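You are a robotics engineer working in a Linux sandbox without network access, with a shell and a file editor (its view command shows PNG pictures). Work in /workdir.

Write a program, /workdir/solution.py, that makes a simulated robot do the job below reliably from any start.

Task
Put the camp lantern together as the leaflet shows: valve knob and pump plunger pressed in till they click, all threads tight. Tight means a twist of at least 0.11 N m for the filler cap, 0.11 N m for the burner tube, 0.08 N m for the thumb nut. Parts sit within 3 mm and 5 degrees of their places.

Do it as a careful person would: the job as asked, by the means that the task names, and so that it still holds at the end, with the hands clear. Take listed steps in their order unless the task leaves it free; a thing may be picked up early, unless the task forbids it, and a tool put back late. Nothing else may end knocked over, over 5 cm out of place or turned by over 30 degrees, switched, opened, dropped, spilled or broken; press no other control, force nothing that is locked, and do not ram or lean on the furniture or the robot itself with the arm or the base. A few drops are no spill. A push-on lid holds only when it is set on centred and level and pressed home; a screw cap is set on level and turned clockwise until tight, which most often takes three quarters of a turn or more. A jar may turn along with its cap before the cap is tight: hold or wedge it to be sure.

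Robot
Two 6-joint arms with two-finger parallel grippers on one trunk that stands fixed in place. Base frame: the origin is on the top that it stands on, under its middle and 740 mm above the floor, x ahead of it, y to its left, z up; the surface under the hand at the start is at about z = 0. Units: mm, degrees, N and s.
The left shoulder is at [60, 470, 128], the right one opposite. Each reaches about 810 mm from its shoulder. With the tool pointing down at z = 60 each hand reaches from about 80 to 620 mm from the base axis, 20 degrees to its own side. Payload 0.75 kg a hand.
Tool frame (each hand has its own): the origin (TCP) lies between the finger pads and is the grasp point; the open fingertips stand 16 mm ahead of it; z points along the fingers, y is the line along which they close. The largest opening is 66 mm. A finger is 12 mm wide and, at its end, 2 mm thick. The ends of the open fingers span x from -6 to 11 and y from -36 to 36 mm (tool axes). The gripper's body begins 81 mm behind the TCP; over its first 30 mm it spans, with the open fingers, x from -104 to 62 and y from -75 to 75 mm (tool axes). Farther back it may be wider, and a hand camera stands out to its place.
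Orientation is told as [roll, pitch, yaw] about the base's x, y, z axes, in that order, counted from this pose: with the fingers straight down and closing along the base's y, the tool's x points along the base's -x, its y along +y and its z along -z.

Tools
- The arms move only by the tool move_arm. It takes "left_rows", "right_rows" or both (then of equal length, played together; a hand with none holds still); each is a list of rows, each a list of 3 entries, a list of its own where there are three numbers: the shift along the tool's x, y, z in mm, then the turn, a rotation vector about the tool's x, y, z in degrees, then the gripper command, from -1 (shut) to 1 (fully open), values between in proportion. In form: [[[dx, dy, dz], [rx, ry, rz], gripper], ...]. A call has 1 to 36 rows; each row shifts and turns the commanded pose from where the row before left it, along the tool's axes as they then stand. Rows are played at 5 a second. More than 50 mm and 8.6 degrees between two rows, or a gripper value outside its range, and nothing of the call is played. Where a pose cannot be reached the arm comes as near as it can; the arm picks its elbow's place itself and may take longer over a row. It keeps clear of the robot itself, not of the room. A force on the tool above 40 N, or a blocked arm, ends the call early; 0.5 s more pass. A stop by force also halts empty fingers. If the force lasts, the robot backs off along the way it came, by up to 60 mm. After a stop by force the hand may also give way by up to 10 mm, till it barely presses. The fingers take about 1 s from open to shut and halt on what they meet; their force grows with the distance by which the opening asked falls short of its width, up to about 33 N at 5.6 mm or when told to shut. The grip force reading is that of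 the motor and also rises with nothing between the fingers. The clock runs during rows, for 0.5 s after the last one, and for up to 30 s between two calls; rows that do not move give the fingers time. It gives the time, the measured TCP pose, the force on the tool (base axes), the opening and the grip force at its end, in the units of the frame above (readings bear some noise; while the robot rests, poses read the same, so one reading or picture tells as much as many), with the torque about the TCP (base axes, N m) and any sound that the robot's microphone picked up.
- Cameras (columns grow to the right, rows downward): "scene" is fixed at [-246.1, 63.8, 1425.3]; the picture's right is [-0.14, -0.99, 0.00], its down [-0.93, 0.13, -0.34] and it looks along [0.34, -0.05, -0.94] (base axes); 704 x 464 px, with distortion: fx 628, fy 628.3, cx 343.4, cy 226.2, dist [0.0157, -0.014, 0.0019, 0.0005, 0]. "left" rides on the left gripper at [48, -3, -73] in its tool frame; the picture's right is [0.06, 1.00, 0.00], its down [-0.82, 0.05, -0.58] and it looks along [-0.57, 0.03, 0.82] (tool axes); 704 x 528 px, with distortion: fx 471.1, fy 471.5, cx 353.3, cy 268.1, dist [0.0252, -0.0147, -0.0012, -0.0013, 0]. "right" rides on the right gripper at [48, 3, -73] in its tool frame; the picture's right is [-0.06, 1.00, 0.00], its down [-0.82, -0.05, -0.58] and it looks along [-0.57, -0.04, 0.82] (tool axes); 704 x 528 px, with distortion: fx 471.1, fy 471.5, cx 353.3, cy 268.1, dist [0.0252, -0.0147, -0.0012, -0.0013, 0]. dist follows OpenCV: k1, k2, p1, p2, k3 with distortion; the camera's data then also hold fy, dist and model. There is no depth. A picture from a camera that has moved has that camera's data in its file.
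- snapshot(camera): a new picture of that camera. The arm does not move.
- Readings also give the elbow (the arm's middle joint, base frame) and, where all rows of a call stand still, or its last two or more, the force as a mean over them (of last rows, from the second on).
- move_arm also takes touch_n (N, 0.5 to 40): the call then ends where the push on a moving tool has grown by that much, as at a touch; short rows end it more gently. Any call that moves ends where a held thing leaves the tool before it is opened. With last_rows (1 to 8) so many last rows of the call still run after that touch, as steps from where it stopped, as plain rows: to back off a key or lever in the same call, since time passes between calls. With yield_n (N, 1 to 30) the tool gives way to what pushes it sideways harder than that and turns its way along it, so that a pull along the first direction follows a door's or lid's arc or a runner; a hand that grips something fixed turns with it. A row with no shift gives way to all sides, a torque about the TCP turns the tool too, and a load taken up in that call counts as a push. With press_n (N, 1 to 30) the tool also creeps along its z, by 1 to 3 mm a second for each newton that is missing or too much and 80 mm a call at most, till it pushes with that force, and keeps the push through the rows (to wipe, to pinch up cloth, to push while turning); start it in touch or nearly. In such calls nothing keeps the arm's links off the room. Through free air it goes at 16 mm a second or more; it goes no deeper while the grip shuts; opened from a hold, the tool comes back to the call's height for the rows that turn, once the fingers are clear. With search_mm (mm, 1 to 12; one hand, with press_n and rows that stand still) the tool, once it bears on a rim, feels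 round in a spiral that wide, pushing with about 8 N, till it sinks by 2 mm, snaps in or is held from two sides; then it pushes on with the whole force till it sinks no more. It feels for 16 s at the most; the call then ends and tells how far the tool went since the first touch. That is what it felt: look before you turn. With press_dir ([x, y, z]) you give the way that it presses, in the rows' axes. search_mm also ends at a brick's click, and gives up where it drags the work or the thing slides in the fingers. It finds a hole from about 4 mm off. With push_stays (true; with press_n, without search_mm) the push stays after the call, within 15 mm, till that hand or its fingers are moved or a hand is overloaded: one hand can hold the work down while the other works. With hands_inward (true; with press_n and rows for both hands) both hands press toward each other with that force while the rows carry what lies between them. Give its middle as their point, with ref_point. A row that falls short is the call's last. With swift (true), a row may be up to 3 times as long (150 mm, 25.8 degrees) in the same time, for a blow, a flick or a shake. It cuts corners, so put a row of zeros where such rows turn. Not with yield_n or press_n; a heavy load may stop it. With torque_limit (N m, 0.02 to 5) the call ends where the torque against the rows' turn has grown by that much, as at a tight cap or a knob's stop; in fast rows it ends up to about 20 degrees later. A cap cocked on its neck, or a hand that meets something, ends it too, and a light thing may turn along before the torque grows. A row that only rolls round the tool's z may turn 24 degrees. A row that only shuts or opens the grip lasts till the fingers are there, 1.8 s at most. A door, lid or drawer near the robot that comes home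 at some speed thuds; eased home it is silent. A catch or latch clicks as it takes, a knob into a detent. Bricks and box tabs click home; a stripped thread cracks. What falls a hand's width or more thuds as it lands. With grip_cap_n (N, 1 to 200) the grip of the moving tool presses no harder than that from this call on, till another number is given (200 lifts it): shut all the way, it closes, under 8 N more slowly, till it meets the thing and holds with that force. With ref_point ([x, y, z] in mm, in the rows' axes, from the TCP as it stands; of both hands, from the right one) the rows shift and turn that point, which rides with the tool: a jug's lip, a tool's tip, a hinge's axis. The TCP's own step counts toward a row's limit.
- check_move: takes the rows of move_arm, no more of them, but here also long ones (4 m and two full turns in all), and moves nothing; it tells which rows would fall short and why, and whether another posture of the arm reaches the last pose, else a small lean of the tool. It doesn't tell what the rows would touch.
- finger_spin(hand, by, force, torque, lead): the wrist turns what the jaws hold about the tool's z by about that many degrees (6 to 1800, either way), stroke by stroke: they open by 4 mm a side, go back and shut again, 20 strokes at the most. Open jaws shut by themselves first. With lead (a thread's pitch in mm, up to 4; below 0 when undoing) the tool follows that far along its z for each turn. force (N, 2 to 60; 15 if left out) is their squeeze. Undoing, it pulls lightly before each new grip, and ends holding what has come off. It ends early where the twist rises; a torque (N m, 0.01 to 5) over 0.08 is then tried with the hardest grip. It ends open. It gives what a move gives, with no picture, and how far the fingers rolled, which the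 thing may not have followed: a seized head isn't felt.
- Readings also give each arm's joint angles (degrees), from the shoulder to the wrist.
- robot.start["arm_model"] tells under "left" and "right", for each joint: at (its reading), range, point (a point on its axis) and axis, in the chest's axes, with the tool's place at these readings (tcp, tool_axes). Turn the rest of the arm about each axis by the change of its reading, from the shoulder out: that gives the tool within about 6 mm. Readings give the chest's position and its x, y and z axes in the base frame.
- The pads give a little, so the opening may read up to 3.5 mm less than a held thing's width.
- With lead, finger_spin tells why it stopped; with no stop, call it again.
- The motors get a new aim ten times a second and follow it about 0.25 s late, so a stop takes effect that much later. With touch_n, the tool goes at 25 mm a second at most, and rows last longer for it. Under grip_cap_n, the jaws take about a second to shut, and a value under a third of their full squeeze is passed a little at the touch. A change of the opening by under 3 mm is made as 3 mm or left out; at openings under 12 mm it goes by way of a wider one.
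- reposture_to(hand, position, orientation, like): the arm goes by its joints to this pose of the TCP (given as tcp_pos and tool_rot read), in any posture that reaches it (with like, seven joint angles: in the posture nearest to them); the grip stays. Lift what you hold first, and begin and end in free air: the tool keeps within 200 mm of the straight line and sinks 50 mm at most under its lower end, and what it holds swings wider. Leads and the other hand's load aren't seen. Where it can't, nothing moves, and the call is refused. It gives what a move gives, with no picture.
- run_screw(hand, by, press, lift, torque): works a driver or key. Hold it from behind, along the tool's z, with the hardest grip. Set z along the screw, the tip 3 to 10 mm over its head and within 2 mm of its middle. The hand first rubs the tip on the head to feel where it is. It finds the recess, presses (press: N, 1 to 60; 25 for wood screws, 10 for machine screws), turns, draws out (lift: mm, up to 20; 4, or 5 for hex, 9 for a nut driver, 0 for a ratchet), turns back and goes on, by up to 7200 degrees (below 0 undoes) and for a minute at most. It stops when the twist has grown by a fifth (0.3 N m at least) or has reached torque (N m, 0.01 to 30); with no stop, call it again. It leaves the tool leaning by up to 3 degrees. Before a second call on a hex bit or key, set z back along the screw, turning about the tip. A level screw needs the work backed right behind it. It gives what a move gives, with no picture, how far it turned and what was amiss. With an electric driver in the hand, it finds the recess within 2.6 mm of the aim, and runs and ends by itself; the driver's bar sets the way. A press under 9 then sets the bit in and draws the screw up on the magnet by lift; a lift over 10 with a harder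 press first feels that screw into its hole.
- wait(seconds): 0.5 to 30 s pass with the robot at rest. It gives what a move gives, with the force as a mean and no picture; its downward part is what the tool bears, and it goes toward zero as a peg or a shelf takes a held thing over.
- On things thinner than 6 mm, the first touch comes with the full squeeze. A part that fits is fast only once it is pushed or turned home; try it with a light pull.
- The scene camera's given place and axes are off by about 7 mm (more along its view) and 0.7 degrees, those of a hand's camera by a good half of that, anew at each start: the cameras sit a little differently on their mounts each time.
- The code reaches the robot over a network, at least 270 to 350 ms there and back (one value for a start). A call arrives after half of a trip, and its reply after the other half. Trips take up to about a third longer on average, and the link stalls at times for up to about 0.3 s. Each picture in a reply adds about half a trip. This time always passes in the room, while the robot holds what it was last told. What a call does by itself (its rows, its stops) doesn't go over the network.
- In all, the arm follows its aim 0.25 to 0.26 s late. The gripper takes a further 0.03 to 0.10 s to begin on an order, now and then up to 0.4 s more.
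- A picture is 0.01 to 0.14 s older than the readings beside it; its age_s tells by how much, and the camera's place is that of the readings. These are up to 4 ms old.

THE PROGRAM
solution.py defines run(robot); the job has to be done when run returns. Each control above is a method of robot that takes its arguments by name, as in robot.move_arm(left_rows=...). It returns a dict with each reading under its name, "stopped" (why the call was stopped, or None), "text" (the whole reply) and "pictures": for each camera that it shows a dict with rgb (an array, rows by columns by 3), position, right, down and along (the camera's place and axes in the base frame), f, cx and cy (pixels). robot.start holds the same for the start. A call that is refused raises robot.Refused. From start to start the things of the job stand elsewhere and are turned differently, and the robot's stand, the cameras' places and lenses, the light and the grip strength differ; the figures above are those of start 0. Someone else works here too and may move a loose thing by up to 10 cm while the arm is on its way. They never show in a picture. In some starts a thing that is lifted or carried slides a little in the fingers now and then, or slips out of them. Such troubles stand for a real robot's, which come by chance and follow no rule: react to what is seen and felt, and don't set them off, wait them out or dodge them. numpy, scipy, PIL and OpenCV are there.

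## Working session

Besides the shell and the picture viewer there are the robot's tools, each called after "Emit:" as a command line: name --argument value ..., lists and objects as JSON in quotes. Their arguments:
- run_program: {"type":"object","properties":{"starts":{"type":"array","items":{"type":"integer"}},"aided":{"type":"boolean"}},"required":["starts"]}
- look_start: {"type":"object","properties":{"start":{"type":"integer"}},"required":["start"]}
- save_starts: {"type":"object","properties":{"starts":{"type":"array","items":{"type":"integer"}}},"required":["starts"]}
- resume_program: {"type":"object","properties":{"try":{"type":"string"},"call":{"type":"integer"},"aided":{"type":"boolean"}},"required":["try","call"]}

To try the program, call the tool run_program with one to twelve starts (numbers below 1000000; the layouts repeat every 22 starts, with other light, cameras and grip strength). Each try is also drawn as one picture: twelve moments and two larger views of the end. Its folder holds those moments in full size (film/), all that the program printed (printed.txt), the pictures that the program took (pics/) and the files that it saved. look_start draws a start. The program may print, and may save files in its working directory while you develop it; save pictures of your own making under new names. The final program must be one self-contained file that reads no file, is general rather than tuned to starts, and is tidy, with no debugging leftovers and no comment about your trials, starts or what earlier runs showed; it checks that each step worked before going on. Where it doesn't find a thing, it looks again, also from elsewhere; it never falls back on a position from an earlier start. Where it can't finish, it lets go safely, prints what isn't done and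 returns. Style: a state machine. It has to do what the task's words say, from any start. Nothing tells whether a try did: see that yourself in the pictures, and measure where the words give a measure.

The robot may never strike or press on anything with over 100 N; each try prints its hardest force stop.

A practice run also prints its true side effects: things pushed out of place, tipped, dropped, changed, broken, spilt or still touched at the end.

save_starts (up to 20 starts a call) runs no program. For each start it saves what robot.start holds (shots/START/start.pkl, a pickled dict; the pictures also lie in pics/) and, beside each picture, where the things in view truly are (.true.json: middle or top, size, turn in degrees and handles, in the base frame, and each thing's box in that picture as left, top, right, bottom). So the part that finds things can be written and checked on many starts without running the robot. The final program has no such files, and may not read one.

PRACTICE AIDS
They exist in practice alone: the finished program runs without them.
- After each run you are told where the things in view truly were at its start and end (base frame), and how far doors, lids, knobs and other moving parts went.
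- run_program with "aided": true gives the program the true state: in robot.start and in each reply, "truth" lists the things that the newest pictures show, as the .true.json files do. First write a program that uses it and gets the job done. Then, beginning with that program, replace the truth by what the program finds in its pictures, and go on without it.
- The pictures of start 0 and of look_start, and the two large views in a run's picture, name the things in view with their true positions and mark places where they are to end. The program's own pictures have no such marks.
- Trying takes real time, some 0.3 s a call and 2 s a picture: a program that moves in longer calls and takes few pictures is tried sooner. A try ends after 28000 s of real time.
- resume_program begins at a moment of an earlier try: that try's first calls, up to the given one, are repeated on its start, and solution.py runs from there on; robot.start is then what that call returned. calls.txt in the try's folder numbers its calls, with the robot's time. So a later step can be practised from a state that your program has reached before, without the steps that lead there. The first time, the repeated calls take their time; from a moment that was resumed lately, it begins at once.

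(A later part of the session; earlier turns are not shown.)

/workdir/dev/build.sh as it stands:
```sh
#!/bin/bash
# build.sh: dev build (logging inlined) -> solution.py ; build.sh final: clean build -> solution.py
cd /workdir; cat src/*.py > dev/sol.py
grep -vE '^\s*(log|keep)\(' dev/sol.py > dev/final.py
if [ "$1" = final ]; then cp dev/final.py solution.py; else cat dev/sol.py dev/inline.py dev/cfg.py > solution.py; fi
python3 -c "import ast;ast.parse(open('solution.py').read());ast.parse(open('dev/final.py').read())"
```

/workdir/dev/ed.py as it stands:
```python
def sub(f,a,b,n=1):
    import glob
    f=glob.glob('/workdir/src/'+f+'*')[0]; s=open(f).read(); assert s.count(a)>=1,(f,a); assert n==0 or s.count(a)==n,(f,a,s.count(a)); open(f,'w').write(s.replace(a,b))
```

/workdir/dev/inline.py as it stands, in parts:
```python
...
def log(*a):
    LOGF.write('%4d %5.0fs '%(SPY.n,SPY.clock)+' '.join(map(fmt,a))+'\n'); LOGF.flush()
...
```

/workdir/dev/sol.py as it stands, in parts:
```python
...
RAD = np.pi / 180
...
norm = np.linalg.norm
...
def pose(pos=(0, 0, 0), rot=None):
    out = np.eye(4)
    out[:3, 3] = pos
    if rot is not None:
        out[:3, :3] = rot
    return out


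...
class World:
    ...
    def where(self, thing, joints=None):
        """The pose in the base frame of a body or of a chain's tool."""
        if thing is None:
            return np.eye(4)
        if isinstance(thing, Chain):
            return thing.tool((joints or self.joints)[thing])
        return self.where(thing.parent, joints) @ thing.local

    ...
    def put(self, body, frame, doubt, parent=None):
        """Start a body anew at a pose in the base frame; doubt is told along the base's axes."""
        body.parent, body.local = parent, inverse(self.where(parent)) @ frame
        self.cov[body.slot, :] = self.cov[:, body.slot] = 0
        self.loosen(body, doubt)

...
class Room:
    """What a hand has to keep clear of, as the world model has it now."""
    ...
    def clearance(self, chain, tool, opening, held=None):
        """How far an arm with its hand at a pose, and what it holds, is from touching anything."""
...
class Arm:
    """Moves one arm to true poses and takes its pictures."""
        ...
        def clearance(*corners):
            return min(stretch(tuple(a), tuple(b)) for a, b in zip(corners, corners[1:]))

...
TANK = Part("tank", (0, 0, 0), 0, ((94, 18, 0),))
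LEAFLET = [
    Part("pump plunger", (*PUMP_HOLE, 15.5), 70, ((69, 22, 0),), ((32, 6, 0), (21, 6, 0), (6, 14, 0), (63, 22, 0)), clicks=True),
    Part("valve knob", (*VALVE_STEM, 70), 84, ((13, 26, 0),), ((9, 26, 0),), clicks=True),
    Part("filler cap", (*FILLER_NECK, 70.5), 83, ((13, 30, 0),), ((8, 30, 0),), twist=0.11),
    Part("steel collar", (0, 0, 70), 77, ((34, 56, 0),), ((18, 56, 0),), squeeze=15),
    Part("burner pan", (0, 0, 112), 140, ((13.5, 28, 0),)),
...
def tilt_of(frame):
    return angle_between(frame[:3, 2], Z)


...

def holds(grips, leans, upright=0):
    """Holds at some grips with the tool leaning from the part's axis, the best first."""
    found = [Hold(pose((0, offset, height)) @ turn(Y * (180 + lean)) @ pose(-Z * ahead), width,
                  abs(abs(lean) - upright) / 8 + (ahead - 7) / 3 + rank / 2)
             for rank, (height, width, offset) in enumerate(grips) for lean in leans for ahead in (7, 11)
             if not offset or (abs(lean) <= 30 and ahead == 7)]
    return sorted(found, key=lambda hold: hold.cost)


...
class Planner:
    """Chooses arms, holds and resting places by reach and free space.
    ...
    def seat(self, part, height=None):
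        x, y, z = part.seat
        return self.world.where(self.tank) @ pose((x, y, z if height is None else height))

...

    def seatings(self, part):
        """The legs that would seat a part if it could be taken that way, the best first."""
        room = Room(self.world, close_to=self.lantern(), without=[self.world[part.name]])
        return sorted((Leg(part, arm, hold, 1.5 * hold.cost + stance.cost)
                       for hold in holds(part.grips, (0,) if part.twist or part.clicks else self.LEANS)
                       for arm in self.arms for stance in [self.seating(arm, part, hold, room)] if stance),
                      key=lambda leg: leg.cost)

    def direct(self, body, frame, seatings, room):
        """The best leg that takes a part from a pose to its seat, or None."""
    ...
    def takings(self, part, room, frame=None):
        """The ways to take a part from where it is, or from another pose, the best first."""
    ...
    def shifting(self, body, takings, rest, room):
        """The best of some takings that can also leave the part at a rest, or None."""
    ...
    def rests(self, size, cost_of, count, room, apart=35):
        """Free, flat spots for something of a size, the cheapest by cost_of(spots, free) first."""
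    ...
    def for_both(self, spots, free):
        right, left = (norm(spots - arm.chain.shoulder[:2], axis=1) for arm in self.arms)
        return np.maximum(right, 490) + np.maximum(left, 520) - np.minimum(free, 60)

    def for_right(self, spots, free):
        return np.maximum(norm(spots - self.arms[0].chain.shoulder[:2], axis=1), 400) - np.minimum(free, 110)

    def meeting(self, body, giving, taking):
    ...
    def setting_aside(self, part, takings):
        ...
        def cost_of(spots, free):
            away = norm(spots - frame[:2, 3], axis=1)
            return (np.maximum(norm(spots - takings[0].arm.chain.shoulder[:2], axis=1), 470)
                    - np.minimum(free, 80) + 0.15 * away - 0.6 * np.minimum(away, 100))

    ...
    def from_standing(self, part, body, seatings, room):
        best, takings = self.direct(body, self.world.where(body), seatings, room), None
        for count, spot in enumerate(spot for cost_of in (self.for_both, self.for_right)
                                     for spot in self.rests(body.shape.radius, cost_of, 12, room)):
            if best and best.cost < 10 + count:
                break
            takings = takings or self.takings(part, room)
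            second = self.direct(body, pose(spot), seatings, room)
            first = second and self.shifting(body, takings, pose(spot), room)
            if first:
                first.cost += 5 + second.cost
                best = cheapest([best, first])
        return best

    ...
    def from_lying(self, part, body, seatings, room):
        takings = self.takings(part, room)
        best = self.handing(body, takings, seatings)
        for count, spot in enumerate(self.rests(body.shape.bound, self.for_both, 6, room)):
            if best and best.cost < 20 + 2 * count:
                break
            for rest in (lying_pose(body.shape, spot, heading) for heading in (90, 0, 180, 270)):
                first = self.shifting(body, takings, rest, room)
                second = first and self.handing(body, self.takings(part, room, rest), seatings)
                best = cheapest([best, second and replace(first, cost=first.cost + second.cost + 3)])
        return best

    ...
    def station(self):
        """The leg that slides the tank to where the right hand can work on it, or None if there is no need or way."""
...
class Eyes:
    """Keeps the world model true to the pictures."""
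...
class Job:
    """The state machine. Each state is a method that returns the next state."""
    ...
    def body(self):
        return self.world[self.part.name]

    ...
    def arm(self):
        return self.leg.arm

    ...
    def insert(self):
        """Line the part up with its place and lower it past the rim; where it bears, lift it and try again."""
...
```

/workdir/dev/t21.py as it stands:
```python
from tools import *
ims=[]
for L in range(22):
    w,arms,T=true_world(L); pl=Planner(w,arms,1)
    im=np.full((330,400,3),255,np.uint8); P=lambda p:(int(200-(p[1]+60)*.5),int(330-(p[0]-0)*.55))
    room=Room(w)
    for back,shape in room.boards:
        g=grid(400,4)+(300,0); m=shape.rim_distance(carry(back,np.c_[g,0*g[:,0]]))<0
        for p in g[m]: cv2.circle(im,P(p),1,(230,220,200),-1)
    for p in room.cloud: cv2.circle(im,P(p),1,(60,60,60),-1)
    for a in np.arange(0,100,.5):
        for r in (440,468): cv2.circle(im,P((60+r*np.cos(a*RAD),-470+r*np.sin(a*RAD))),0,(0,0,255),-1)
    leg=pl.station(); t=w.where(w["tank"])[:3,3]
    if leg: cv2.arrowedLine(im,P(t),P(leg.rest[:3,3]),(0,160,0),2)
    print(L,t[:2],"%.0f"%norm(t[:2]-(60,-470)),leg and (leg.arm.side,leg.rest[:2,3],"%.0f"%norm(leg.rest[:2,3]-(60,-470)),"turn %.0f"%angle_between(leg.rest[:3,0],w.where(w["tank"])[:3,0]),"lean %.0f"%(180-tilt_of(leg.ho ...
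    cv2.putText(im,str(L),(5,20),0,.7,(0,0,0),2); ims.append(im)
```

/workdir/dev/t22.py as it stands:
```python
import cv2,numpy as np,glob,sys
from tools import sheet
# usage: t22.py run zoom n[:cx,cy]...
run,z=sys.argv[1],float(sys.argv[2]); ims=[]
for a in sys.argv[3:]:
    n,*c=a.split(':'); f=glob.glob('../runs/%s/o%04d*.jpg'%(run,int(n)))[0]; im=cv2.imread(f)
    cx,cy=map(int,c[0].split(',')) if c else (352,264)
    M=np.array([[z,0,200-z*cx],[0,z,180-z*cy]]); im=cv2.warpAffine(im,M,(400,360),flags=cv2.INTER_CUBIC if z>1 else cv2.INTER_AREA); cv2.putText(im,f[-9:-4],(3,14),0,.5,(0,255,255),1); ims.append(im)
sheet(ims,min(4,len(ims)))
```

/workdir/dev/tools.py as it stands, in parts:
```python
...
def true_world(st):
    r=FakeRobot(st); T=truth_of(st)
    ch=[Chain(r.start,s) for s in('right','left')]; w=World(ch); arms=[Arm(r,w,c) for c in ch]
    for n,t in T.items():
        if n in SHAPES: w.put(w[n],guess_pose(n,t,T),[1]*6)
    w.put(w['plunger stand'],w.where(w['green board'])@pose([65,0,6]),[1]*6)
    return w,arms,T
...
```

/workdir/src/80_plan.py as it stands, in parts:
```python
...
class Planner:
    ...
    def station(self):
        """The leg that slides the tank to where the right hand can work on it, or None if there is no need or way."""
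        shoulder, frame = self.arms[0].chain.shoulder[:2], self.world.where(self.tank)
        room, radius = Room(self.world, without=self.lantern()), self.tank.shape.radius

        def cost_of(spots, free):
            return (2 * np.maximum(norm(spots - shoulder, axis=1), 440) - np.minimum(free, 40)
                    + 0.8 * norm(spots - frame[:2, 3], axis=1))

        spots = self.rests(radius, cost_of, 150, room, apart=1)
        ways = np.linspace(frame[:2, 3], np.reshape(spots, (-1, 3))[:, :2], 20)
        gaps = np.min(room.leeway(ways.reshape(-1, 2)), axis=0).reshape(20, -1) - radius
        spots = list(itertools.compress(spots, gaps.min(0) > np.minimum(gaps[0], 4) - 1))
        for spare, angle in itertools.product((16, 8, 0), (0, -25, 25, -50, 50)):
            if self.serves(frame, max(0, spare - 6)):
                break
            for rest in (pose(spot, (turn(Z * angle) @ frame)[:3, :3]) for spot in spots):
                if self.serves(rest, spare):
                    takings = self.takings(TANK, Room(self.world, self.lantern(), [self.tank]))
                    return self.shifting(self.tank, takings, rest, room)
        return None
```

```bash
cd /workdir; sed -i 's/self.rests(radius, cost_of, 150, room, apart=1)/self.rests(radius, cost_of, 400, room, apart=1)/' src/80_plan.py; dev/build.sh; cd dev; (OMP_NUM_THREADS=1 python3 t5.py 11 $(seq 0 10) > /tmp/a.txt &  OMP_NUM_THREADS=1 python3 t5.py 11 $(seq 11 21) > /tmp/b.txt; wait); cat /tmp/a.txt /tmp/b.txt | sed -E 's/ (pan|glob|guar|hood):r([-+][0-9]+)?\([0-9]\)//g; s/\(([0-9])\)//g'
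```

```text
0 5s plun:l-90=>r@21 knob:l-15(11)>r cap:l(10)>r coll:l-30 tube:l>r mant:l>r nut:r
1 6s plun:l+90=>r@21 knob:l(10)>r cap:l(11)>r coll:l-15 tube:l>r mant:r-15 nut:l+45(22)>r
2 21s plun:[tube]l>l-75(16)=>r@33 knob:l>r cap:l coll:l-30 tube:l>r mant:r-15 nut:l+15(14)>r
3 5s tank 485->440 r0 plun:l-90=>r@32 knob:l>r cap:l>r coll:l>r tube:l>r mant:l>r nut:r
4 13s tank 555->475 r2 plun:l+90=>r@32 knob:l(13)>r cap:l coll:l tube:l-15(15)>r mant:l+90(12)=>r@15 nut:~FAIL
5 4s plun:l-90=>r@32 knob:l>r cap:l>r coll:l-30 tube:l>r mant:r-15 nut:l(11)>r
6 4s plun:l-90(10)=>r@21 knob:l>r cap:l>r coll:l-30 tube:l>r mant:l>r nut:l(10)>r
7 11s plun:r+90(18)>l-90=>r@32 knob:l>r cap:l>r coll:l-30 tube:l>r mant:r-15 nut:l(11)>r
8 19s tank 474->440 r0 plun:[tube]l>l-90(17)>l-90=>r@32 knob:l>r cap:l>r coll:l-30 tube:l>r mant:l>r nut:l>r
9 5s tank 518->440 r0 plun:l-90=>r@32 knob:l>r cap:l>r coll:l-30 tube:l>r mant:r-15 nut:l>r
10 5s plun:l+90=>r@32 knob:l>r cap:l+15(12)>r coll:l-30 tube:l>r mant:l>r-15 nut:l(12)>r
11 6s tank 503->440 r0 plun:l+75=>r@33 knob:l+15(11)>r cap:l>r coll:l-30 tube:l>r mant:l>r nut:l>r
12 9s tank 487->440 r0 plun:l-75(15)=>r@33 knob:l>r cap:l>r coll:l>r tube:l>r mant:r-15 nut:l>r
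13 6s tank 495->440 r0 plun:l-120(16)=>r@30 knob:l>r cap:l+15(12)>r coll:l>r tube:l>r mant:r-15 nut:l(10)>r
14 5s plun:l+90=>r@6 knob:l>r cap:l>r coll:l-30 tube:l>r mant:r-15 nut:l(11)>r
15 7s plun:l-90=>r@32 knob:l>r cap:l>r coll:l-30 tube:l>r mant:l+105(16)=>r@15 nut:l(11)>r
16 5s tank 483->440 r0 plun:l-90=>r@32 knob:l>r cap:l>r coll:l-30 tube:l>r mant:r-30 nut:l+30(16)>r
17 6s plun:l-90=>r@32 knob:? cap:? coll:l-30 tube:l>r mant:l+105(15)=>r@15 nut:l(10)>r
18 6s tank 499->440 r0 plun:l-90=>r@32 knob:l>r cap:l>r coll:l-30 tube:l>r mant:l>r nut:l+30(16)>r
19 6s tank 503->441 r0 plun:l-90=>r@21 knob:l>r cap:l>r coll:l>r tube:l>r mant:l>r nut:l>r
20 8s plun:l-90=>r@32 knob:l>r cap:l coll:l-30 tube:l>r mant:l-105(15)=>r@15 nut:l(11)>r
21 10s tank 586->464 l2 plun:[knob]l>l-90=>r@5 knob:l(14)>r cap:l(13)>r coll:l-15 tube:l-45(19)>r mant:l-30 nut:~FAIL
```

```bash
cd /workdir/dev; cat > t24.py <<'E'
from tools import *
for st in (4,21):
    w,arms,T=true_world(st); P=Planner(w,arms,1); F=Planner(w,arms,0); tank=w['tank']; w.put(tank,P.station().rest,[1]*6)
    for part in LEAFLET[:-1]: w.put(w[part.name],P.seat(part),[1]*6,tank)
    part=LEAFLET[-1]; b=w[part.name]; room=Room(w,(),[b]); print(st,'nut at',w.where(b)[:3,3])
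    S=F.seatings(part); print('seatings',[(l.arm.side,round(l.cost,1)) for l in S]); tk=F.takings(part,room); print('takings',[(l.arm.side[0],round(180-tilt_of(l.hold.frame)),round(l.cost)) for l in tk])
    for c in (F.for_both,F.for_right):
        print([(tuple(s[:2].astype(int).tolist()),int(bool(F.direct(b,pose(s),S,room))),int(bool(F.shifting(b,tk,pose(s),room)))) for s in F.rests(12,c,12,room)])
E
OMP_NUM_THREADS=1 python3 t24.py
```

```text
4 nut at [456.72 206.     4.67]
seatings [('right', np.float64(4.1)), ('right', np.float64(5.5))]
takings [('l', 15, 6), ('l', 15, 7), ('l', 30, 7), ('l', 30, 7), ('l', 45, 9), ('l', 45, 9), ('l', 45, 9), ('l', 45, 9)]
[((175, 95), 0, 1), ((145, -140), 0, 0), ((190, 60), 0, 1), ((170, -105), 0, 0), ((360, 45), 0, 1), ((155, 125), 0, 1), ((205, 115), 0, 1), ((330, 25), 0, 1), ((115, -165), 0, 0), ((220, 80), 0, 1), ((175, -160), 1, 0), ((240, 110), 0, 1)]
[((60, -210), 0, 0), ((100, -210), 0, 0), ((360, -210), 1, 0), ((135, -200), 1, 0), ((105, -175), 0, 0), ((320, -210), 1, 0), ((170, -210), 1, 0), ((280, -210), 1, 0), ((225, -210), 1, 0), ((340, -180), 1, 0), ((395, -205), 1, 0), ((140, -165), 0, 0)]
21 nut at [256. 161.   6.]
seatings [('right', np.float64(3.0)), ('right', np.float64(4.3))]
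takings [('l', 0, 1), ('l', 0, 2), ('l', 15, 3), ('l', 15, 4), ('l', 15, 4), ('l', 15, 4), ('l', 30, 6), ('l', 30, 6), ('l', 30, 8), ('l', 30, 8), ('l', 45, 9), ('l', 45, 9), ('l', 45, 11), ('l', 45, 12)]
[((175, 95), 0, 1), ((190, 60), 0, 1), ((355, 40), 0, 1), ((135, -150), 0, 0), ((210, 100), 0, 1), ((320, 20), 0, 1), ((225, 65), 0, 1), ((155, 125), 0, 1), ((330, 65), 0, 1), ((160, -120), 0, 0), ((245, 105), 0, 1), ((295, 45), 0, 1)]
[((60, -210), 0, 0), ((355, -205), 1, 0), ((115, -200), 0, 0), ((85, -180), 0, 0), ((320, -210), 1, 0), ((150, -210), 1, 0), ((390, -210), 1, 0), ((280, -210), 1, 0), ((185, -205), 1, 0), ((220, -210), 1, 0), ((120, -165), 0, 0), ((330, -175), 1, 0)]
```

```bash
cd /workdir; cat > /tmp/e3.py <<'E'
import sys; sys.path.insert(0,'dev')
from ed import sub
sub('80','''        right, left = (norm(spots - arm.chain.shoulder[:2], axis=1) for arm in self.arms)
        return np.maximum(right, 490) + np.maximum(left, 520) - np.minimum(free, 60)
''','''        return sum(awkwardness(arm, spots, 490) for arm in self.arms) - np.minimum(free, 70)
''')
sub('80','''        return np.maximum(norm(spots - self.arms[0].chain.shoulder[:2], axis=1), 400) - np.minimum(free, 110)
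''','''        return awkwardness(self.arms[0], spots, 400) - np.minimum(free, 110)
''')
sub('80','''            return (np.maximum(norm(spots - takings[0].arm.chain.shoulder[:2], axis=1), 470)
                    - np.minimum(free, 80) + 0.15 * away - 0.6 * np.minimum(away, 100))''',
'''            return (awkwardness(takings[0].arm, spots, 470) - np.minimum(free, 80)
                    + 0.15 * away - 0.6 * np.minimum(away, 100))''')
sub('80','''def holds(grips''','''def awkwardness(arm, spots, easy_reach):
    """How hard it is for an arm to get to each of some spots on the table, as too far or too near the body."""
    x, y = (spots - arm.chain.shoulder[:2]).T
    beyond = np.maximum(np.hypot(x, y) - easy_reach, 0)
    return 0.4 * beyond + beyond ** 2 / 120 + 25 * np.maximum(abs(np.arctan2(y, x)) / RAD - arm.chain.high[0] + 3.5, 0)


def holds(grips''')
sub('80','''(spot for cost_of in (self.for_both, self.for_right)
                                     for spot in self.rests(body.shape.radius, cost_of, 12, room)):''','''(spot for cost_of, many in ((self.for_both, 24), (self.for_right, 12))
                                     for spot in self.rests(body.shape.radius, cost_of, many, room, 25)):''')
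sub('80','''            if best and best.cost < 10 + count:''','''            if best and best.cost < 10 + count / 2:''')
sub('80','''self.rests(body.shape.bound, self.for_both, 6, room)''','''self.rests(body.shape.bound, self.for_both, 10, room)''')
E
python3 /tmp/e3.py; dev/build.sh; cd dev; (OMP_NUM_THREADS=1 python3 t5.py 11 $(seq 0 10) > /tmp/a.txt &  OMP_NUM_THREADS=1 python3 t5.py 11 $(seq 11 21) > /tmp/b.txt; wait); cat /tmp/a.txt /tmp/b.txt | sed -E 's/ (pan|glob|guar|hood):r([-+][0-9]+)?\([0-9]\)//g; s/\(([0-9]|1[0-2])\)//g; s/ [a-z]+:l>r//g; s/ (coll:l-30|mant:r-15)//g; s/tank [^ ]* .. //'
```

```text
0 6s plun:l-90=>r@21 knob:l-15>r nut:r
1 6s plun:l+90=>r@21 coll:l-15 nut:l+45(23)>r
2 13s plun:r+90(28)>l+75=>r@33 cap:l nut:l+15(14)>r
3 5s plun:l-90=>r@32 nut:r
4 13s plun:l+90=>r@32 cap:l coll:l mant:l+90=>r@15 nut:l+15(20)>r
5 5s plun:l-90=>r@32
6 5s plun:l-90=>r@21
7 12s plun:r+90(18)>l-90=>r@32
8 20s plun:[tube]l>l-90(17)>l-90=>r@32
9 5s plun:l-90=>r@32
10 5s plun:l+90=>r@32 cap:l+15>r-15
11 5s plun:l+75=>r@33 knob:l+15>r
12 8s plun:l-75(15)=>r@33
13 5s plun:l-120(16)=>r@30 cap:l+15>r
14 5s plun:l+90=>r@6
15 8s plun:l-90=>r@32 mant:l+105(16)=>r@15
16 6s plun:l-90=>r@32 mant:r-30 nut:l+30(16)>r
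17 6s plun:l-90=>r@32 knob:? cap:? mant:l+105(15)=>r@15
18 7s plun:l-90=>r@32 nut:l+30(16)>r
19 6s plun:l-90=>r@21
20 8s plun:l-90=>r@32 cap:l mant:l-105(15)=>r@15 nut:l(13)>r
21 9s plun:[knob]l>l-90=>r@5 coll:l-15 mant:l-30 nut:l-15(16)>r
```

```bash
cd /workdir
cat > dev/sm.sh <<'E'
#!/bin/bash
# summary of troubles per start of a run: sm.sh 026
cd /workdir; for d in runs/$1_*; do echo "--- $d $(tail -1 $d/log.txt | sed -E 's/^ *//; s/ +/ /g' | cut -c1-60)"; awk '/ == /{p=$5" "$6; sub(/ [0-9]+s$/,"",p); st=$4} /TROUBLE|LEANT/{k=$0; sub(/.*(TROUBLE|LEANT) /,"",k); k=st"/"p": "substr(k,1,110); if(k==q){c++}else{if(c)printf " x%d",c+1; c=0; if(q)printf "\n"; printf "%s %s",$1,k}; q=k} END{if(c)printf " x%d",c+1; if(q)printf "\n"}' $d/log.txt; done
E
chmod +x dev/sm.sh; dev/build.sh
```

```text
(no output)
```

Emit:
run_program --starts '[45,46,48,53,56,57,61,64,65,54]' --aided true

```text
start 45: the program ran to its end; ended at 163 s after 74 calls; force stops 0; side effects: camp pump is still touched; picture: runs/026_start45/film.png
truly, at the start (base frame, mm): lantern tank middle [234.0, -97.0, 70.0], turned 6.0 degrees; steel collar middle [366.0, 145.0, 27.0], turned -141.0 degrees; burner pan middle [240.0, -432.0, 13.0], turned -88.0 degrees; mesh mantle middle [290.0, 80.0, 29.0], turned -90.0 degrees; lantern globe middle [304.0, -292.0, 56.0], turned -84.0 degrees; globe guard middle [385.0, -427.0, 53.0], turned -88.0 degrees; lantern hood middle [175.0, -274.0, 19.0], turned -93.0 degrees; filler cap middle [167.0, 135.0, 10.0], turned -50.0 degrees; valve knob middle [248.0, 148.0, 16.0], turned -168.0 degrees; pump plunger middle [397.0, 33.0, 10.0], turned -107.0 degrees; burner tube middle [360.0, 80.0, 71.0], turned -90.0 degrees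; thumb nut middle [201.0, 63.0, 19.0], turned -55.0 degrees; green parts board middle [295.0, 150.0, 12.0], turned -90.0 degrees; blue parts board middle [312.0, -355.0, 3.0], turned -88.0 degrees; teal t-shirt middle [569.0, -313.0, 30.0], its own corners (two of the hem, then the upper outer ends) [[577.0, -351.0, 4.0], [522.0, -338.0, 1.0], [565.0, -250.0, 1.0], [635.0, -375.0, 1.0]], the middle of its top edge [611.0, -315.0, 3.0], 20% lying open; lantern leaflet middle [581.0, 210.0, 133.0], turned -92.0 degrees
truly, at the end (base frame, mm): lantern tank middle [234.0, -97.0, 70.0], turned 6.0 degrees; steel collar middle [366.0, 145.0, 27.0], turned -141.0 degrees; burner pan middle [240.0, -432.0, 13.0], turned -88.0 degrees; mesh mantle middle [290.0, 80.0, 29.0], turned -90.0 degrees; lantern globe middle [304.0, -292.0, 56.0], turned -84.0 degrees; globe guard middle [385.0, -427.0, 53.0], turned -88.0 degrees; lantern hood middle [175.0, -274.0, 19.0], turned -93.0 degrees; filler cap middle [167.0, 135.0, 10.0], turned -50.0 degrees; valve knob middle [248.0, 148.0, 16.0], turned -168.0 degrees; pump plunger middle [268.0, 356.0, 290.0], turned 97.0 degrees; burner tube middle [360.0, 80.0, 71.0], turned -90.0 degrees; thumb nut middle [201.0, 63.0, 19.0], turned -55.0 degrees; blue parts board middle [312.0, -355.0, 3.0], turned -88.0 degrees; yellow plug lead middle [304.0, -567.0, 2.0]; yellow plug middle [172.0, -581.0, 6.0], turned 109.0 degrees; green parts board middle [295.0, 150.0, 12.0], turned -90.0 degrees
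pump plunger: the hand has no room there
pump plunger: the hand has no room there
pump plunger: the hand has no room there
pump plunger: the hand has no room there
pump plunger: the hand has no room there
pump plunger: the hand has no room there
pump plunger: the hand has no room there
pump plunger: the hand has no room there
while letting go: the hand has no room there
while letting go: the hand has no room there
while letting go: the hand has no room there
Not done: pump plunger, valve knob, filler cap, steel collar, burner pan, burner tube, mesh mantle, lantern globe, globe guard, lantern hood, thumb nut
calls 74 real 410 cpu 71 MB 323 left ['pump plunger']

start 46: the program ran to its end; ended at 1960 s after 1144 calls; force stops 0; side effects: none; picture: runs/026_start46/film.png
truly, at the start (base frame, mm): lantern tank middle [306.0, -82.0, 70.0], turned -73.0 degrees; steel collar middle [367.0, 233.0, 27.0], turned -177.0 degrees; burner pan middle [292.0, -427.0, 13.0], turned -92.0 degrees; mesh mantle middle [283.0, 74.0, 29.0], turned 79.0 degrees; lantern globe middle [442.0, -282.0, 56.0], turned -92.0 degrees; globe guard middle [441.0, -455.0, 53.0], turned -179.0 degrees; lantern hood middle [270.0, -276.0, 19.0], turned 76.0 degrees; filler cap middle [353.0, 124.0, 16.0], turned -44.0 degrees; valve knob middle [254.0, 132.0, 16.0], turned 8.0 degrees; pump plunger middle [473.0, 12.0, 10.0], turned -92.0 degrees; burner tube middle [410.0, 80.0, 71.0], turned -90.0 degrees; thumb nut middle [223.0, 65.0, 15.0], turned 150.0 degrees; green parts board middle [345.0, 150.0, 12.0], turned -90.0 degrees; lantern leaflet middle [629.0, 172.0, 133.0], turned -90.0 degrees; blue parts board middle [370.0, -355.0, 3.0], turned -92.0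 degrees
truly, at the end (base frame, mm): lantern tank middle [302.0, -78.0, 70.0], turned -77.0 degrees; steel collar middle [302.0, -78.0, 91.0], turned -170.0 degrees; burner pan middle [302.0, -77.0, 119.0], turned -57.0 degrees; mesh mantle middle [303.0, -77.0, 168.0], turned 57.0 degrees; lantern globe middle [302.0, -77.0, 166.0], turned -80.0 degrees; globe guard middle [303.0, -76.0, 163.0], turned -103.0 degrees; lantern hood middle [303.0, -77.0, 229.0], turned 103.0 degrees; filler cap middle [290.0, -26.0, 80.0], turned -11.0 degrees; valve knob middle [250.0, -90.0, 80.0], turned -19.0 degrees; pump plunger middle [315.0, -129.0, 53.0], turned -165.0 degrees; burner tube middle [302.0, -78.0, 191.0], turned -165.0 degrees; thumb nut middle [302.0, -78.0, 254.0], turned -140.0 degrees; blue parts board middle [370.0, -355.0, 3.0], turned -92.0 degrees; yellow plug middle [222.0, -553.0, 6.0], turned -130.0 degrees; yellow plug middle [222.0, -581.0, 6.0], turned 109.0 degrees; yellow plug lead middle [354.0, -567.0, 2.0]
pump plunger: it is not in the fingers as it should be
pump plunger: it is not in the fingers as it should be
lantern globe: the right arm fell short: stopped in row 4 (right hand): the held thing left the tool; the commanded pose is now the measured one
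thumb nut: it is not in the fingers as it should be
The lantern is put together.
calls 1144 real 2165 cpu 254 MB 322 left []

start 48: the program ran to its end; ended at 2474 s after 1527 calls; force stops 0; side effects: none; picture: runs/026_start48/film.png
truly, at the start (base frame, mm): lantern tank middle [355.0, 1.0, 70.0], turned -82.0 degrees; steel collar middle [449.0, 353.0, 25.0], turned 157.0 degrees; burner pan middle [275.0, -334.0, 13.0], turned -91.0 degrees; mesh mantle middle [441.0, 84.0, 17.0], turned 174.0 degrees; lantern globe middle [450.0, -236.0, 56.0], turned -13.0 degrees; globe guard middle [404.0, -368.0, 53.0], turned 98.0 degrees; lantern hood middle [285.0, -186.0, 19.0], turned -91.0 degrees; filler cap middle [320.0, 232.0, 16.0], turned -5.0 degrees; valve knob middle [248.0, 238.0, 16.0], turned -118.0 degrees; pump plunger middle [360.0, 128.0, 13.0], turned -28.0 degrees; burner tube middle [410.0, 180.0, 71.0], turned -90.0 degrees; thumb nut middle [462.0, 206.0, 16.0], turned 44.0 degrees; green parts board middle [345.0, 250.0, 12.0], turned -90.0 degrees; blue parts board middle [351.0, -261.0, 3.0], turned -91.0 degrees; teal t-shirt middle [619.0, -213.0, 30.0], its own corners (two of the hem, then the upper outer ends) [[627.0, -251.0, 4.0], [572.0, -238.0, 1.0], [615.0, -150.0, 1.0], [685.0, -275.0, 1.0]], the middle of its top edge [661.0, -215.0, 3.0], 20% lying open; lantern leaflet middle [625.0, 315.0, 133.0], turned -90.0 degrees
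truly, at the end (base frame, mm): lantern tank middle [234.0, -26.0, 70.0], turned -88.0 degrees; burner pan middle [234.0, -25.0, 119.0], turned -46.0 degrees; globe guard middle [234.0, -27.0, 163.0], turned -177.0 degrees; lantern hood middle [235.0, -26.0, 229.0], turned -82.0 degrees; valve knob middle [180.0, -27.0, 80.0], turned -167.0 degrees; pump plunger middle [236.0, -79.0, 53.0], turned 123.0 degrees; thumb nut middle [462.0, 206.0, 16.0], turned 44.0 degrees; yellow plug middle [222.0, -453.0, 6.0], turned -130.0 degrees; yellow plug middle [222.0, -481.0, 6.0], turned 109.0 degrees; white plug middle [222.0, -501.0, 6.0], turned 129.0 degrees; yellow plug lead middle [354.0, -467.0, 2.0]; blue parts board middle [351.0, -261.0, 3.0], turned -91.0 degrees; white plug middle [222.0, -529.0, 6.0], turned 104.0 degrees; green parts board middle [345.0, 250.0, 12.0], turned -90.0 degrees; red plug middle [222.0, -549.0, 6.0], turned -126.0 degrees; white plug lead middle [354.0, -515.0, 2.0]
pump plunger: it does not go on
pump plunger: it does not go on
pump plunger: it does not go on
pump plunger: the lantern is not where it was
lantern globe: the right arm fell short: stopped in row 7 (right hand): the held thing left the tool; the commanded pose is now the measured one
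thumb nut: no hand can take it where it lies
thumb nut: no hand can take it where it lies
thumb nut: no hand can take it where it lies
thumb nut: no hand can take it where it lies
thumb nut: no hand can take it where it lies
thumb nut: no hand can take it where it lies
thumb nut: no hand can take it where it lies
thumb nut: no hand can take it where it lies
Not done: thumb nut
calls 1527 real 2515 cpu 341 MB 323 left ['thumb nut']

start 53: the program ran to its end; ended at 1685 s after 975 calls; force stops 0; side effects: none; picture: runs/026_start53/film.png
truly, at the start (base frame, mm): lantern tank middle [394.0, -73.0, 70.0], turned -165.0 degrees; steel collar middle [438.0, 223.0, 27.0], turned -69.0 degrees; burner pan middle [285.0, -435.0, 13.0], turned -90.0 degrees; mesh mantle middle [323.0, 84.0, 29.0], turned -152.0 degrees; lantern globe middle [443.0, -279.0, 56.0], turned 142.0 degrees; globe guard middle [442.0, -472.0, 53.0], turned -99.0 degrees; lantern hood middle [268.0, -268.0, 19.0], turned 163.0 degrees; filler cap middle [346.0, 191.0, 16.0], turned 31.0 degrees; valve knob middle [216.0, 157.0, 10.0], turned 105.0 degrees; pump plunger middle [373.0, 257.0, 13.0], turned 123.0 degrees; burner tube middle [410.0, 80.0, 71.0], turned -90.0 degrees; thumb nut middle [275.0, 80.0, 19.0], turned -90.0 degrees; green parts board middle [345.0, 150.0, 12.0], turned -90.0 degrees; blue parts board middle [360.0, -360.0, 3.0], turned -90.0 degrees; lantern leaflet middle [625.0, 215.0, 133.0], turned -90.0 degrees; teal t-shirt middle [619.0, -312.0, 30.0], its own corners (two of the hem, then the upper outer ends) [[627.0, -351.0, 4.0], [572.0, -338.0, 1.0], [615.0, -250.0, 1.0], [685.0, -375.0, 1.0]], the middle of its top edge [661.0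, -315.0, 3.0], 20% lying open
truly, at the end (base frame, mm): lantern tank middle [324.0, -113.0, 70.0], turned -173.0 degrees; steel collar middle [324.0, -114.0, 91.0], turned -139.0 degrees; burner pan middle [324.0, -114.0, 119.0], turned -61.0 degrees; mesh mantle middle [324.0, -114.0, 168.0], turned -171.0 degrees; lantern globe middle [324.0, -115.0, 166.0], turned -173.0 degrees; globe guard middle [323.0, -114.0, 163.0], turned -38.0 degrees; lantern hood middle [324.0, -114.0, 229.0], turned -177.0 degrees; filler cap middle [377.0, -107.0, 80.0], turned -68.0 degrees; valve knob middle [318.0, -60.0, 80.0], turned 27.0 degrees; pump plunger middle [271.0, -119.0, 53.0], turned 54.0 degrees; burner tube middle [324.0, -113.0, 191.0], turned -158.0 degrees; thumb nut middle [324.0, -113.0, 254.0], turned -176.0 degrees; blue parts board middle [360.0, -360.0, 3.0], turned -90.0 degrees; yellow plug middle [222.0, -553.0, 6.0], turned -130.0 degrees; yellow plug middle [222.0, -581.0, 6.0], turned 109.0 degrees; yellow plug lead middle [354.0, -567.0, 2.0]
The lantern is put together.
calls 975 real 1776 cpu 188 MB 323 left []

start 56: the program ran to its end; ended at 1883 s after 1058 calls; force stops 0; side effects: none; picture: runs/026_start56/film.png
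truly, at the start (base frame, mm): lantern tank middle [365.0, -90.0, 70.0], turned 166.0 degrees; steel collar middle [405.0, 210.0, 27.0], turned -90.0 degrees; burner pan middle [285.0, -435.0, 13.0], turned -90.0 degrees; mesh mantle middle [340.0, 80.0, 29.0], turned -90.0 degrees; lantern globe middle [430.0, -285.0, 56.0], turned -90.0 degrees; globe guard middle [426.0, -420.0, 53.0], turned -127.0 degrees; lantern hood middle [263.0, -294.0, 19.0], turned 174.0 degrees; filler cap middle [311.0, 213.0, 16.0], turned 67.0 degrees; valve knob middle [215.0, 110.0, 10.0], turned 178.0 degrees; pump plunger middle [367.0, 126.0, 16.0], turned -89.0 degrees; burner tube middle [410.0, 80.0, 71.0], turned -90.0 degrees; thumb nut middle [275.0, 80.0, 19.0], turned -90.0 degrees; green parts board middle [345.0, 150.0, 12.0], turned -90.0 degrees; blue parts board middle [360.0, -360.0, 3.0], turned -90.0 degrees; lantern leaflet middle [628.0, 153.0, 133.0], turned -89.0 degrees; teal t-shirt middle [619.0, -313.0, 30.0], its own corners (two of the hem, then the upper outer ends) [[627.0, -351.0, 4.0], [572.0, -338.0, 1.0], [615.0, -250.0, 1.0], [685.0, -375.0, 1.0]], the middle of its top edge [661.0, -315.0, 3.0], 20% lying open
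truly, at the end (base frame, mm): lantern tank middle [359.0, -115.0, 70.0], turned 154.0 degrees; steel collar middle [360.0, -115.0, 91.0], turned -59.0 degrees; burner pan middle [359.0, -115.0, 119.0], turned -60.0 degrees; mesh mantle middle [359.0, -114.0, 168.0], turned -120.0 degrees; lantern globe middle [359.0, -114.0, 166.0], turned -41.0 degrees; globe guard middle [360.0, -114.0, 163.0], turned -71.0 degrees; lantern hood middle [359.0, -114.0, 229.0], turned -164.0 degrees; filler cap middle [407.0, -138.0, 80.0], turned -22.0 degrees; valve knob middle [382.0, -66.0, 80.0], turned 108.0 degrees; pump plunger middle [311.0, -92.0, 53.0], turned 23.0 degrees; burner tube middle [359.0, -115.0, 191.0], turned -145.0 degrees; thumb nut middle [359.0, -115.0, 254.0], turned 154.0 degrees; blue parts board middle [360.0, -360.0, 3.0], turned -90.0 degrees; yellow plug middle [222.0, -553.0, 6.0], turned -130.0 degrees; yellow plug lead middle [354.0, -567.0, 2.0]; green parts board middle [345.0, 150.0, 12.0], turned -90.0 degrees
pump plunger: the left arm fell short: stopped in row 5 (left hand): the held thing left the tool; the commanded pose is now the measured one
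burner pan: it is gone from under the hand
lantern hood: the right arm fell short: stopped in row 6 (right hand): the held thing left the tool; the commanded pose is now the measured one
The lantern is put together.
calls 1058 real 1920 cpu 219 MB 330 left []

start 57: the program ran to its end; ended at 1978 s after 1107 calls; force stops 0; side effects: none; picture: runs/026_start57/film.png
truly, at the start (base frame, mm): lantern tank middle [386.0, -97.0, 70.0], turned 175.0 degrees; steel collar middle [386.0, 230.0, 27.0], turned 38.0 degrees; burner pan middle [275.0, -450.0, 13.0], turned -85.0 degrees; mesh mantle middle [296.0, 90.0, 29.0], turned -94.0 degrees; lantern globe middle [457.0, -275.0, 56.0], turned 75.0 degrees; globe guard middle [447.0, -411.0, 53.0], turned -95.0 degrees; lantern hood middle [256.0, -285.0, 19.0], turned 173.0 degrees; filler cap middle [229.0, 166.0, 14.0], turned -21.0 degrees; valve knob middle [298.0, 154.0, 16.0], turned 123.0 degrees; pump plunger middle [449.0, 108.0, 12.0], turned 98.0 degrees; burner tube middle [410.0, 80.0, 71.0], turned -90.0 degrees; thumb nut middle [393.0, 120.0, 19.0], turned -87.0 degrees; green parts board middle [345.0, 150.0, 12.0], turned -90.0 degrees; blue parts board middle [359.0, -362.0, 3.0], turned -87.0 degrees; lantern leaflet middle [625.0, 215.0, 133.0], turned -90.0 degrees; teal t-shirt middle [619.0, -313.0, 30.0], its own corners (two of the hem, then the upper outer ends) [[627.0, -351.0, 4.0], [572.0, -338.0, 1.0], [615.0, -250.0, 1.0], [685.0, -375.0, 1.0]], the middle of its top edge [661.0, -315.0, 3.0], 20% lying open
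truly, at the end (base frame, mm): lantern tank middle [339.0, -126.0, 70.0], turned 167.0 degrees; steel collar middle [340.0, -127.0, 91.0], turned -35.0 degrees; burner pan middle [339.0, -127.0, 119.0], turned -47.0 degrees; mesh mantle middle [339.0, -126.0, 168.0], turned -107.0 degrees; lantern globe middle [340.0, -127.0, 166.0], turned 108.0 degrees; globe guard middle [340.0, -128.0, 163.0], turned -43.0 degrees; lantern hood middle [340.0, -126.0, 229.0], turned -142.0 degrees; filler cap middle [391.0, -138.0, 80.0], turned -154.0 degrees; valve knob middle [351.0, -74.0, 80.0], turned 116.0 degrees; pump plunger middle [288.0, -115.0, 53.0], turned 37.0 degrees; burner tube middle [339.0, -126.0, 191.0], turned 172.0 degrees; thumb nut middle [339.0, -126.0, 254.0], turned -80.0 degrees; blue parts board middle [359.0, -362.0, 3.0], turned -87.0 degrees; yellow plug middle [222.0, -581.0, 6.0], turned 109.0 degrees; yellow plug lead middle [354.0, -567.0, 2.0]; white plug middle [222.0, -601.0, 6.0], turned 129.0 degrees
valve knob: it is not in the fingers as it should be
filler cap: it is not in the fingers as it should be
thumb nut: it is not in the fingers as it should be
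The lantern is put together.
calls 1107 real 2034 cpu 232 MB 323 left []

start 61: the program ran to its end; ended at 1671 s after 962 calls; force stops 0; side effects: none; picture: runs/026_start61/film.png
truly, at the start (base frame, mm): lantern tank middle [304.0, -87.0, 70.0], turned -97.0 degrees; steel collar middle [454.0, 197.0, 27.0], turned 166.0 degrees; burner pan middle [264.0, -452.0, 13.0], turned -113.0 degrees; mesh mantle middle [509.0, 102.0, 16.0], turned 91.0 degrees; lantern globe middle [425.0, -309.0, 56.0], turned 9.0 degrees; globe guard middle [419.0, -442.0, 53.0], turned -92.0 degrees; lantern hood middle [285.0, -291.0, 19.0], turned -92.0 degrees; filler cap middle [224.0, 209.0, 13.0], turned -25.0 degrees; valve knob middle [263.0, 130.0, 16.0], turned -60.0 degrees; pump plunger middle [342.0, 65.0, 16.0], turned 88.0 degrees; burner tube middle [410.0, 80.0, 71.0], turned -90.0 degrees; thumb nut middle [348.0, 235.0, 19.0], turned -57.0 degrees; blue parts board middle [351.0, -365.0, 3.0], turned -92.0 degrees; green parts board middle [345.0, 150.0, 12.0], turned -90.0 degrees; teal t-shirt middle [619.0, -312.0, 30.0], its own corners (two of the hem, then the upper outer ends) [[627.0, -351.0, 4.0], [572.0, -338.0, 1.0], [615.0, -250.0, 1.0], [685.0, -375.0, 1.0]], the middle of its top edge [661.0, -315.0, 3.0], 20% lying open; lantern leaflet middle [630.0, 95.0, 133.0], turned -90.0 degrees
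truly, at the end (base frame, mm): lantern tank middle [306.0, -82.0, 70.0], turned -108.0 degrees; steel collar middle [306.0, -82.0, 91.0], turned 166.0 degrees; burner pan middle [306.0, -83.0, 119.0], turned -78.0 degrees; mesh mantle middle [306.0, -82.0, 168.0], turned -22.0 degrees; lantern globe middle [305.0, -83.0, 166.0], turned 31.0 degrees; globe guard middle [305.0, -83.0, 163.0], turned -38.0 degrees; lantern hood middle [306.0, -82.0, 229.0], turned -52.0 degrees; filler cap middle [322.0, -32.0, 80.0], turned -114.0 degrees; valve knob middle [255.0, -66.0, 80.0], turned -154.0 degrees; pump plunger middle [290.0, -133.0, 53.0], turned 33.0 degrees; burner tube middle [306.0, -82.0, 191.0], turned -135.0 degrees; thumb nut middle [306.0, -82.0, 254.0], turned 50.0 degrees; blue parts board middle [351.0, -365.0, 3.0], turned -92.0 degrees; yellow plug middle [222.0, -553.0, 6.0], turned -130.0 degrees; yellow plug middle [222.0, -581.0, 6.0], turned 109.0 degrees; yellow plug lead middle [354.0, -567.0, 2.0]
lantern globe: it is not in the fingers as it should be
lantern globe: it is not in the fingers as it should be
thumb nut: no clear way for the right arm
thumb nut: no clear way for the right arm
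thumb nut: no clear way for the right arm
The lantern is put together.
calls 962 real 1850 cpu 220 MB 323 left []

start 64: the program ran to its end; ended at 1783 s after 1015 calls; force stops 0; side effects: none; picture: runs/026_start64/film.png
truly, at the start (base frame, mm): lantern tank middle [306.0, -82.0, 70.0], turned -88.0 degrees; steel collar middle [386.0, 223.0, 27.0], turned -75.0 degrees; burner pan middle [285.0, -435.0, 13.0], turned -90.0 degrees; mesh mantle middle [438.0, -16.0, 16.0], turned 4.0 degrees; lantern globe middle [413.0, -299.0, 56.0], turned -12.0 degrees; globe guard middle [441.0, -446.0, 53.0], turned 74.0 degrees; lantern hood middle [232.0, -268.0, 19.0], turned -63.0 degrees; filler cap middle [216.0, 127.0, 10.0], turned 167.0 degrees; valve knob middle [262.0, 218.0, 16.0], turned 163.0 degrees; pump plunger middle [368.0, 160.0, 16.0], turned -155.0 degrees; burner tube middle [410.0, 80.0, 71.0], turned -90.0 degrees; thumb nut middle [275.0, 80.0, 19.0], turned -90.0 degrees; green parts board middle [345.0, 150.0, 12.0], turned -90.0 degrees; blue parts board middle [360.0, -360.0, 3.0], turned -90.0 degrees; lantern leaflet middle [615.0, 195.0, 133.0], turned -86.0 degrees; teal t-shirt middle [619.0, -313.0, 30.0], its own corners (two of the hem, then the upper outer ends) [[627.0, -351.0, 4.0], [572.0, -338.0, 1.0], [615.0, -250.0, 1.0], [685.0, -375.0, 1.0]], the middle of its top edge [661.0, -315.0, 3.0], 20% lying open
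truly, at the end (base frame, mm): lantern tank middle [309.0, -81.0, 70.0], turned -107.0 degrees; steel collar middle [309.0, -81.0, 91.0], turned -66.0 degrees; burner pan middle [309.0, -81.0, 119.0], turned -55.0 degrees; mesh mantle middle [309.0, -81.0, 168.0], turned 14.0 degrees; lantern globe middle [309.0, -80.0, 166.0], turned 26.0 degrees; globe guard middle [308.0, -82.0, 163.0], turned 116.0 degrees; lantern hood middle [310.0, -81.0, 229.0], turned -72.0 degrees; filler cap middle [324.0, -30.0, 80.0], turned 81.0 degrees; valve knob middle [257.0, -66.0, 80.0], turned -72.0 degrees; pump plunger middle [294.0, -132.0, 53.0], turned 69.0 degrees; burner tube middle [309.0, -81.0, 191.0], turned -132.0 degrees; thumb nut middle [309.0, -81.0, 254.0], turned -64.0 degrees; blue parts board middle [360.0, -360.0, 3.0], turned -90.0 degrees; yellow plug middle [222.0, -553.0, 6.0], turned -130.0 degrees; yellow plug middle [222.0, -581.0, 6.0], turned 109.0 degrees; yellow plug lead middle [354.0, -567.0, 2.0]
thumb nut: no clear way for the right arm
thumb nut: no clear way for the right arm
thumb nut: no clear way for the right arm
thumb nut: no clear way for the right arm
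thumb nut: no clear way for the right arm
The lantern is put together.
calls 1015 real 1961 cpu 227 MB 323 left []

start 65: the program ran to its end; ended at 2264 s after 1336 calls; force stops 0; side effects: none; picture: runs/026_start65/film.png
truly, at the start (base frame, mm): lantern tank middle [401.0, 7.0, 70.0], turned 4.0 degrees; steel collar middle [454.0, 297.0, 27.0], turned -47.0 degrees; burner pan middle [280.0, -345.0, 13.0], turned -87.0 degrees; mesh mantle middle [356.0, 145.0, 29.0], turned -129.0 degrees; lantern globe middle [433.0, -198.0, 56.0], turned 4.0 degrees; globe guard middle [439.0, -359.0, 53.0], turned -149.0 degrees; lantern hood middle [280.0, -197.0, 19.0], turned -87.0 degrees; filler cap middle [226.0, 243.0, 13.0], turned 54.0 degrees; valve knob middle [347.0, 215.0, 16.0], turned 104.0 degrees; pump plunger middle [397.0, 232.0, 16.0], turned 166.0 degrees; burner tube middle [410.0, 180.0, 71.0], turned -90.0 degrees; thumb nut middle [256.0, 161.0, 19.0], turned 75.0 degrees; green parts board middle [345.0, 250.0, 12.0], turned -90.0 degrees; blue parts board middle [352.0, -267.0, 3.0], turned -87.0 degrees; teal t-shirt middle [619.0, -213.0, 30.0], its own corners (two of the hem, then the upper outer ends) [[627.0, -251.0, 4.0], [572.0, -238.0, 1.0], [615.0, -150.0, 1.0], [685.0, -275.0, 1.0]], the middle of its top edge [661.0, -215.0, 3.0], 20% lying open; lantern leaflet middle [625.0, 315.0, 133.0], turned -90.0 degrees
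truly, at the end (base frame, mm): lantern tank middle [234.0, -40.0, 70.0], turned 7.0 degrees; steel collar middle [234.0, -40.0, 91.0], turned -118.0 degrees; burner pan middle [234.0, -40.0, 119.0], turned -67.0 degrees; mesh mantle middle [234.0, -40.0, 168.0], turned 144.0 degrees; lantern globe middle [234.0, -41.0, 166.0], turned 55.0 degrees; globe guard middle [235.0, -39.0, 163.0], turned -76.0 degrees; lantern hood middle [234.0, -40.0, 229.0], turned -77.0 degrees; filler cap middle [182.0, -47.0, 80.0], turned 92.0 degrees; pump plunger middle [287.0, -34.0, 53.0], turned 27.0 degrees; burner tube middle [234.0, -40.0, 191.0], turned 180.0 degrees; thumb nut middle [234.0, -40.0, 254.0], turned -161.0 degrees; yellow plug middle [222.0, -453.0, 6.0], turned -130.0 degrees; yellow plug middle [222.0, -481.0, 6.0], turned 109.0 degrees; white plug middle [222.0, -501.0, 6.0], turned 129.0 degrees; yellow plug lead middle [354.0, -467.0, 2.0]; blue parts board middle [352.0, -267.0, 3.0], turned -87.0 degrees
pump plunger: it does not go on
steel collar: the left arm fell short: stopped in row 6 (left hand): the held thing left the tool; the commanded pose is now the measured one
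burner pan: it is gone from under the hand
lantern globe: it is not in the fingers as it should be
thumb nut: it is not in the fingers as it should be
The lantern is put together.
calls 1336 real 2335 cpu 256 MB 323 left []

start 54: the program ran to its end; ended at 1830 s after 1070 calls; force stops 1, the hardest at 40 N; side effects: none; picture: runs/026_start54/film.png
truly, at the start (base frame, mm): lantern tank middle [345.0, -99.0, 70.0], turned -89.0 degrees; steel collar middle [382.0, 237.0, 27.0], turned -170.0 degrees; burner pan middle [285.0, -435.0, 13.0], turned -90.0 degrees; mesh mantle middle [446.0, 136.0, 29.0], turned 16.0 degrees; lantern globe middle [420.0, -350.0, 56.0], turned 92.0 degrees; globe guard middle [409.0, -472.0, 53.0], turned -4.0 degrees; lantern hood middle [246.0, -283.0, 19.0], turned 173.0 degrees; filler cap middle [231.0, 95.0, 15.0], turned 161.0 degrees; valve knob middle [339.0, 165.0, 16.0], turned 142.0 degrees; pump plunger middle [240.0, 229.0, 12.0], turned -115.0 degrees; burner tube middle [410.0, 80.0, 71.0], turned -90.0 degrees; thumb nut middle [451.0, 74.0, 19.0], turned 179.0 degrees; green parts board middle [345.0, 150.0, 12.0], turned -90.0 degrees; lantern leaflet middle [624.0, 208.0, 133.0], turned -89.0 degrees; blue parts board middle [360.0, -360.0, 3.0], turned -90.0 degrees
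truly, at the end (base frame, mm): lantern tank middle [343.0, -109.0, 70.0], turned -94.0 degrees; steel collar middle [343.0, -109.0, 91.0], turned 124.0 degrees; burner pan middle [343.0, -109.0, 119.0], turned -53.0 degrees; mesh mantle middle [343.0, -108.0, 168.0], turned -31.0 degrees; lantern globe middle [344.0, -110.0, 166.0], turned 147.0 degrees; globe guard middle [343.0, -109.0, 163.0], turned 58.0 degrees; lantern hood middle [342.0, -108.0, 229.0], turned -180.0 degrees; filler cap middle [347.0, -56.0, 80.0], turned 116.0 degrees; valve knob middle [289.0, -105.0, 80.0], turned 32.0 degrees; burner tube middle [343.0, -109.0, 191.0], turned -161.0 degrees; thumb nut middle [343.0, -109.0, 254.0], turned 136.0 degrees; blue parts board middle [360.0, -360.0, 3.0], turned -90.0 degrees; yellow plug middle [222.0, -553.0, 6.0], turned -130.0 degrees; yellow plug middle [222.0, -581.0, 6.0], turned 109.0 degrees; yellow plug lead middle [354.0, -567.0, 2.0]; white plug middle [222.0, -601.0, 6.0], turned 129.0 degrees
pump plunger: the other hand does not see it
pump plunger: it is not in the fingers as it should be
filler cap: the right arm fell short: stopped in row 2 (right hand): the force on the tool passed its limit at 40 N (the readings are from after the stop); the commanded pose is now the measured one
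The lantern is put together.
calls 1070 real 1859 cpu 204 MB 323 left []
```

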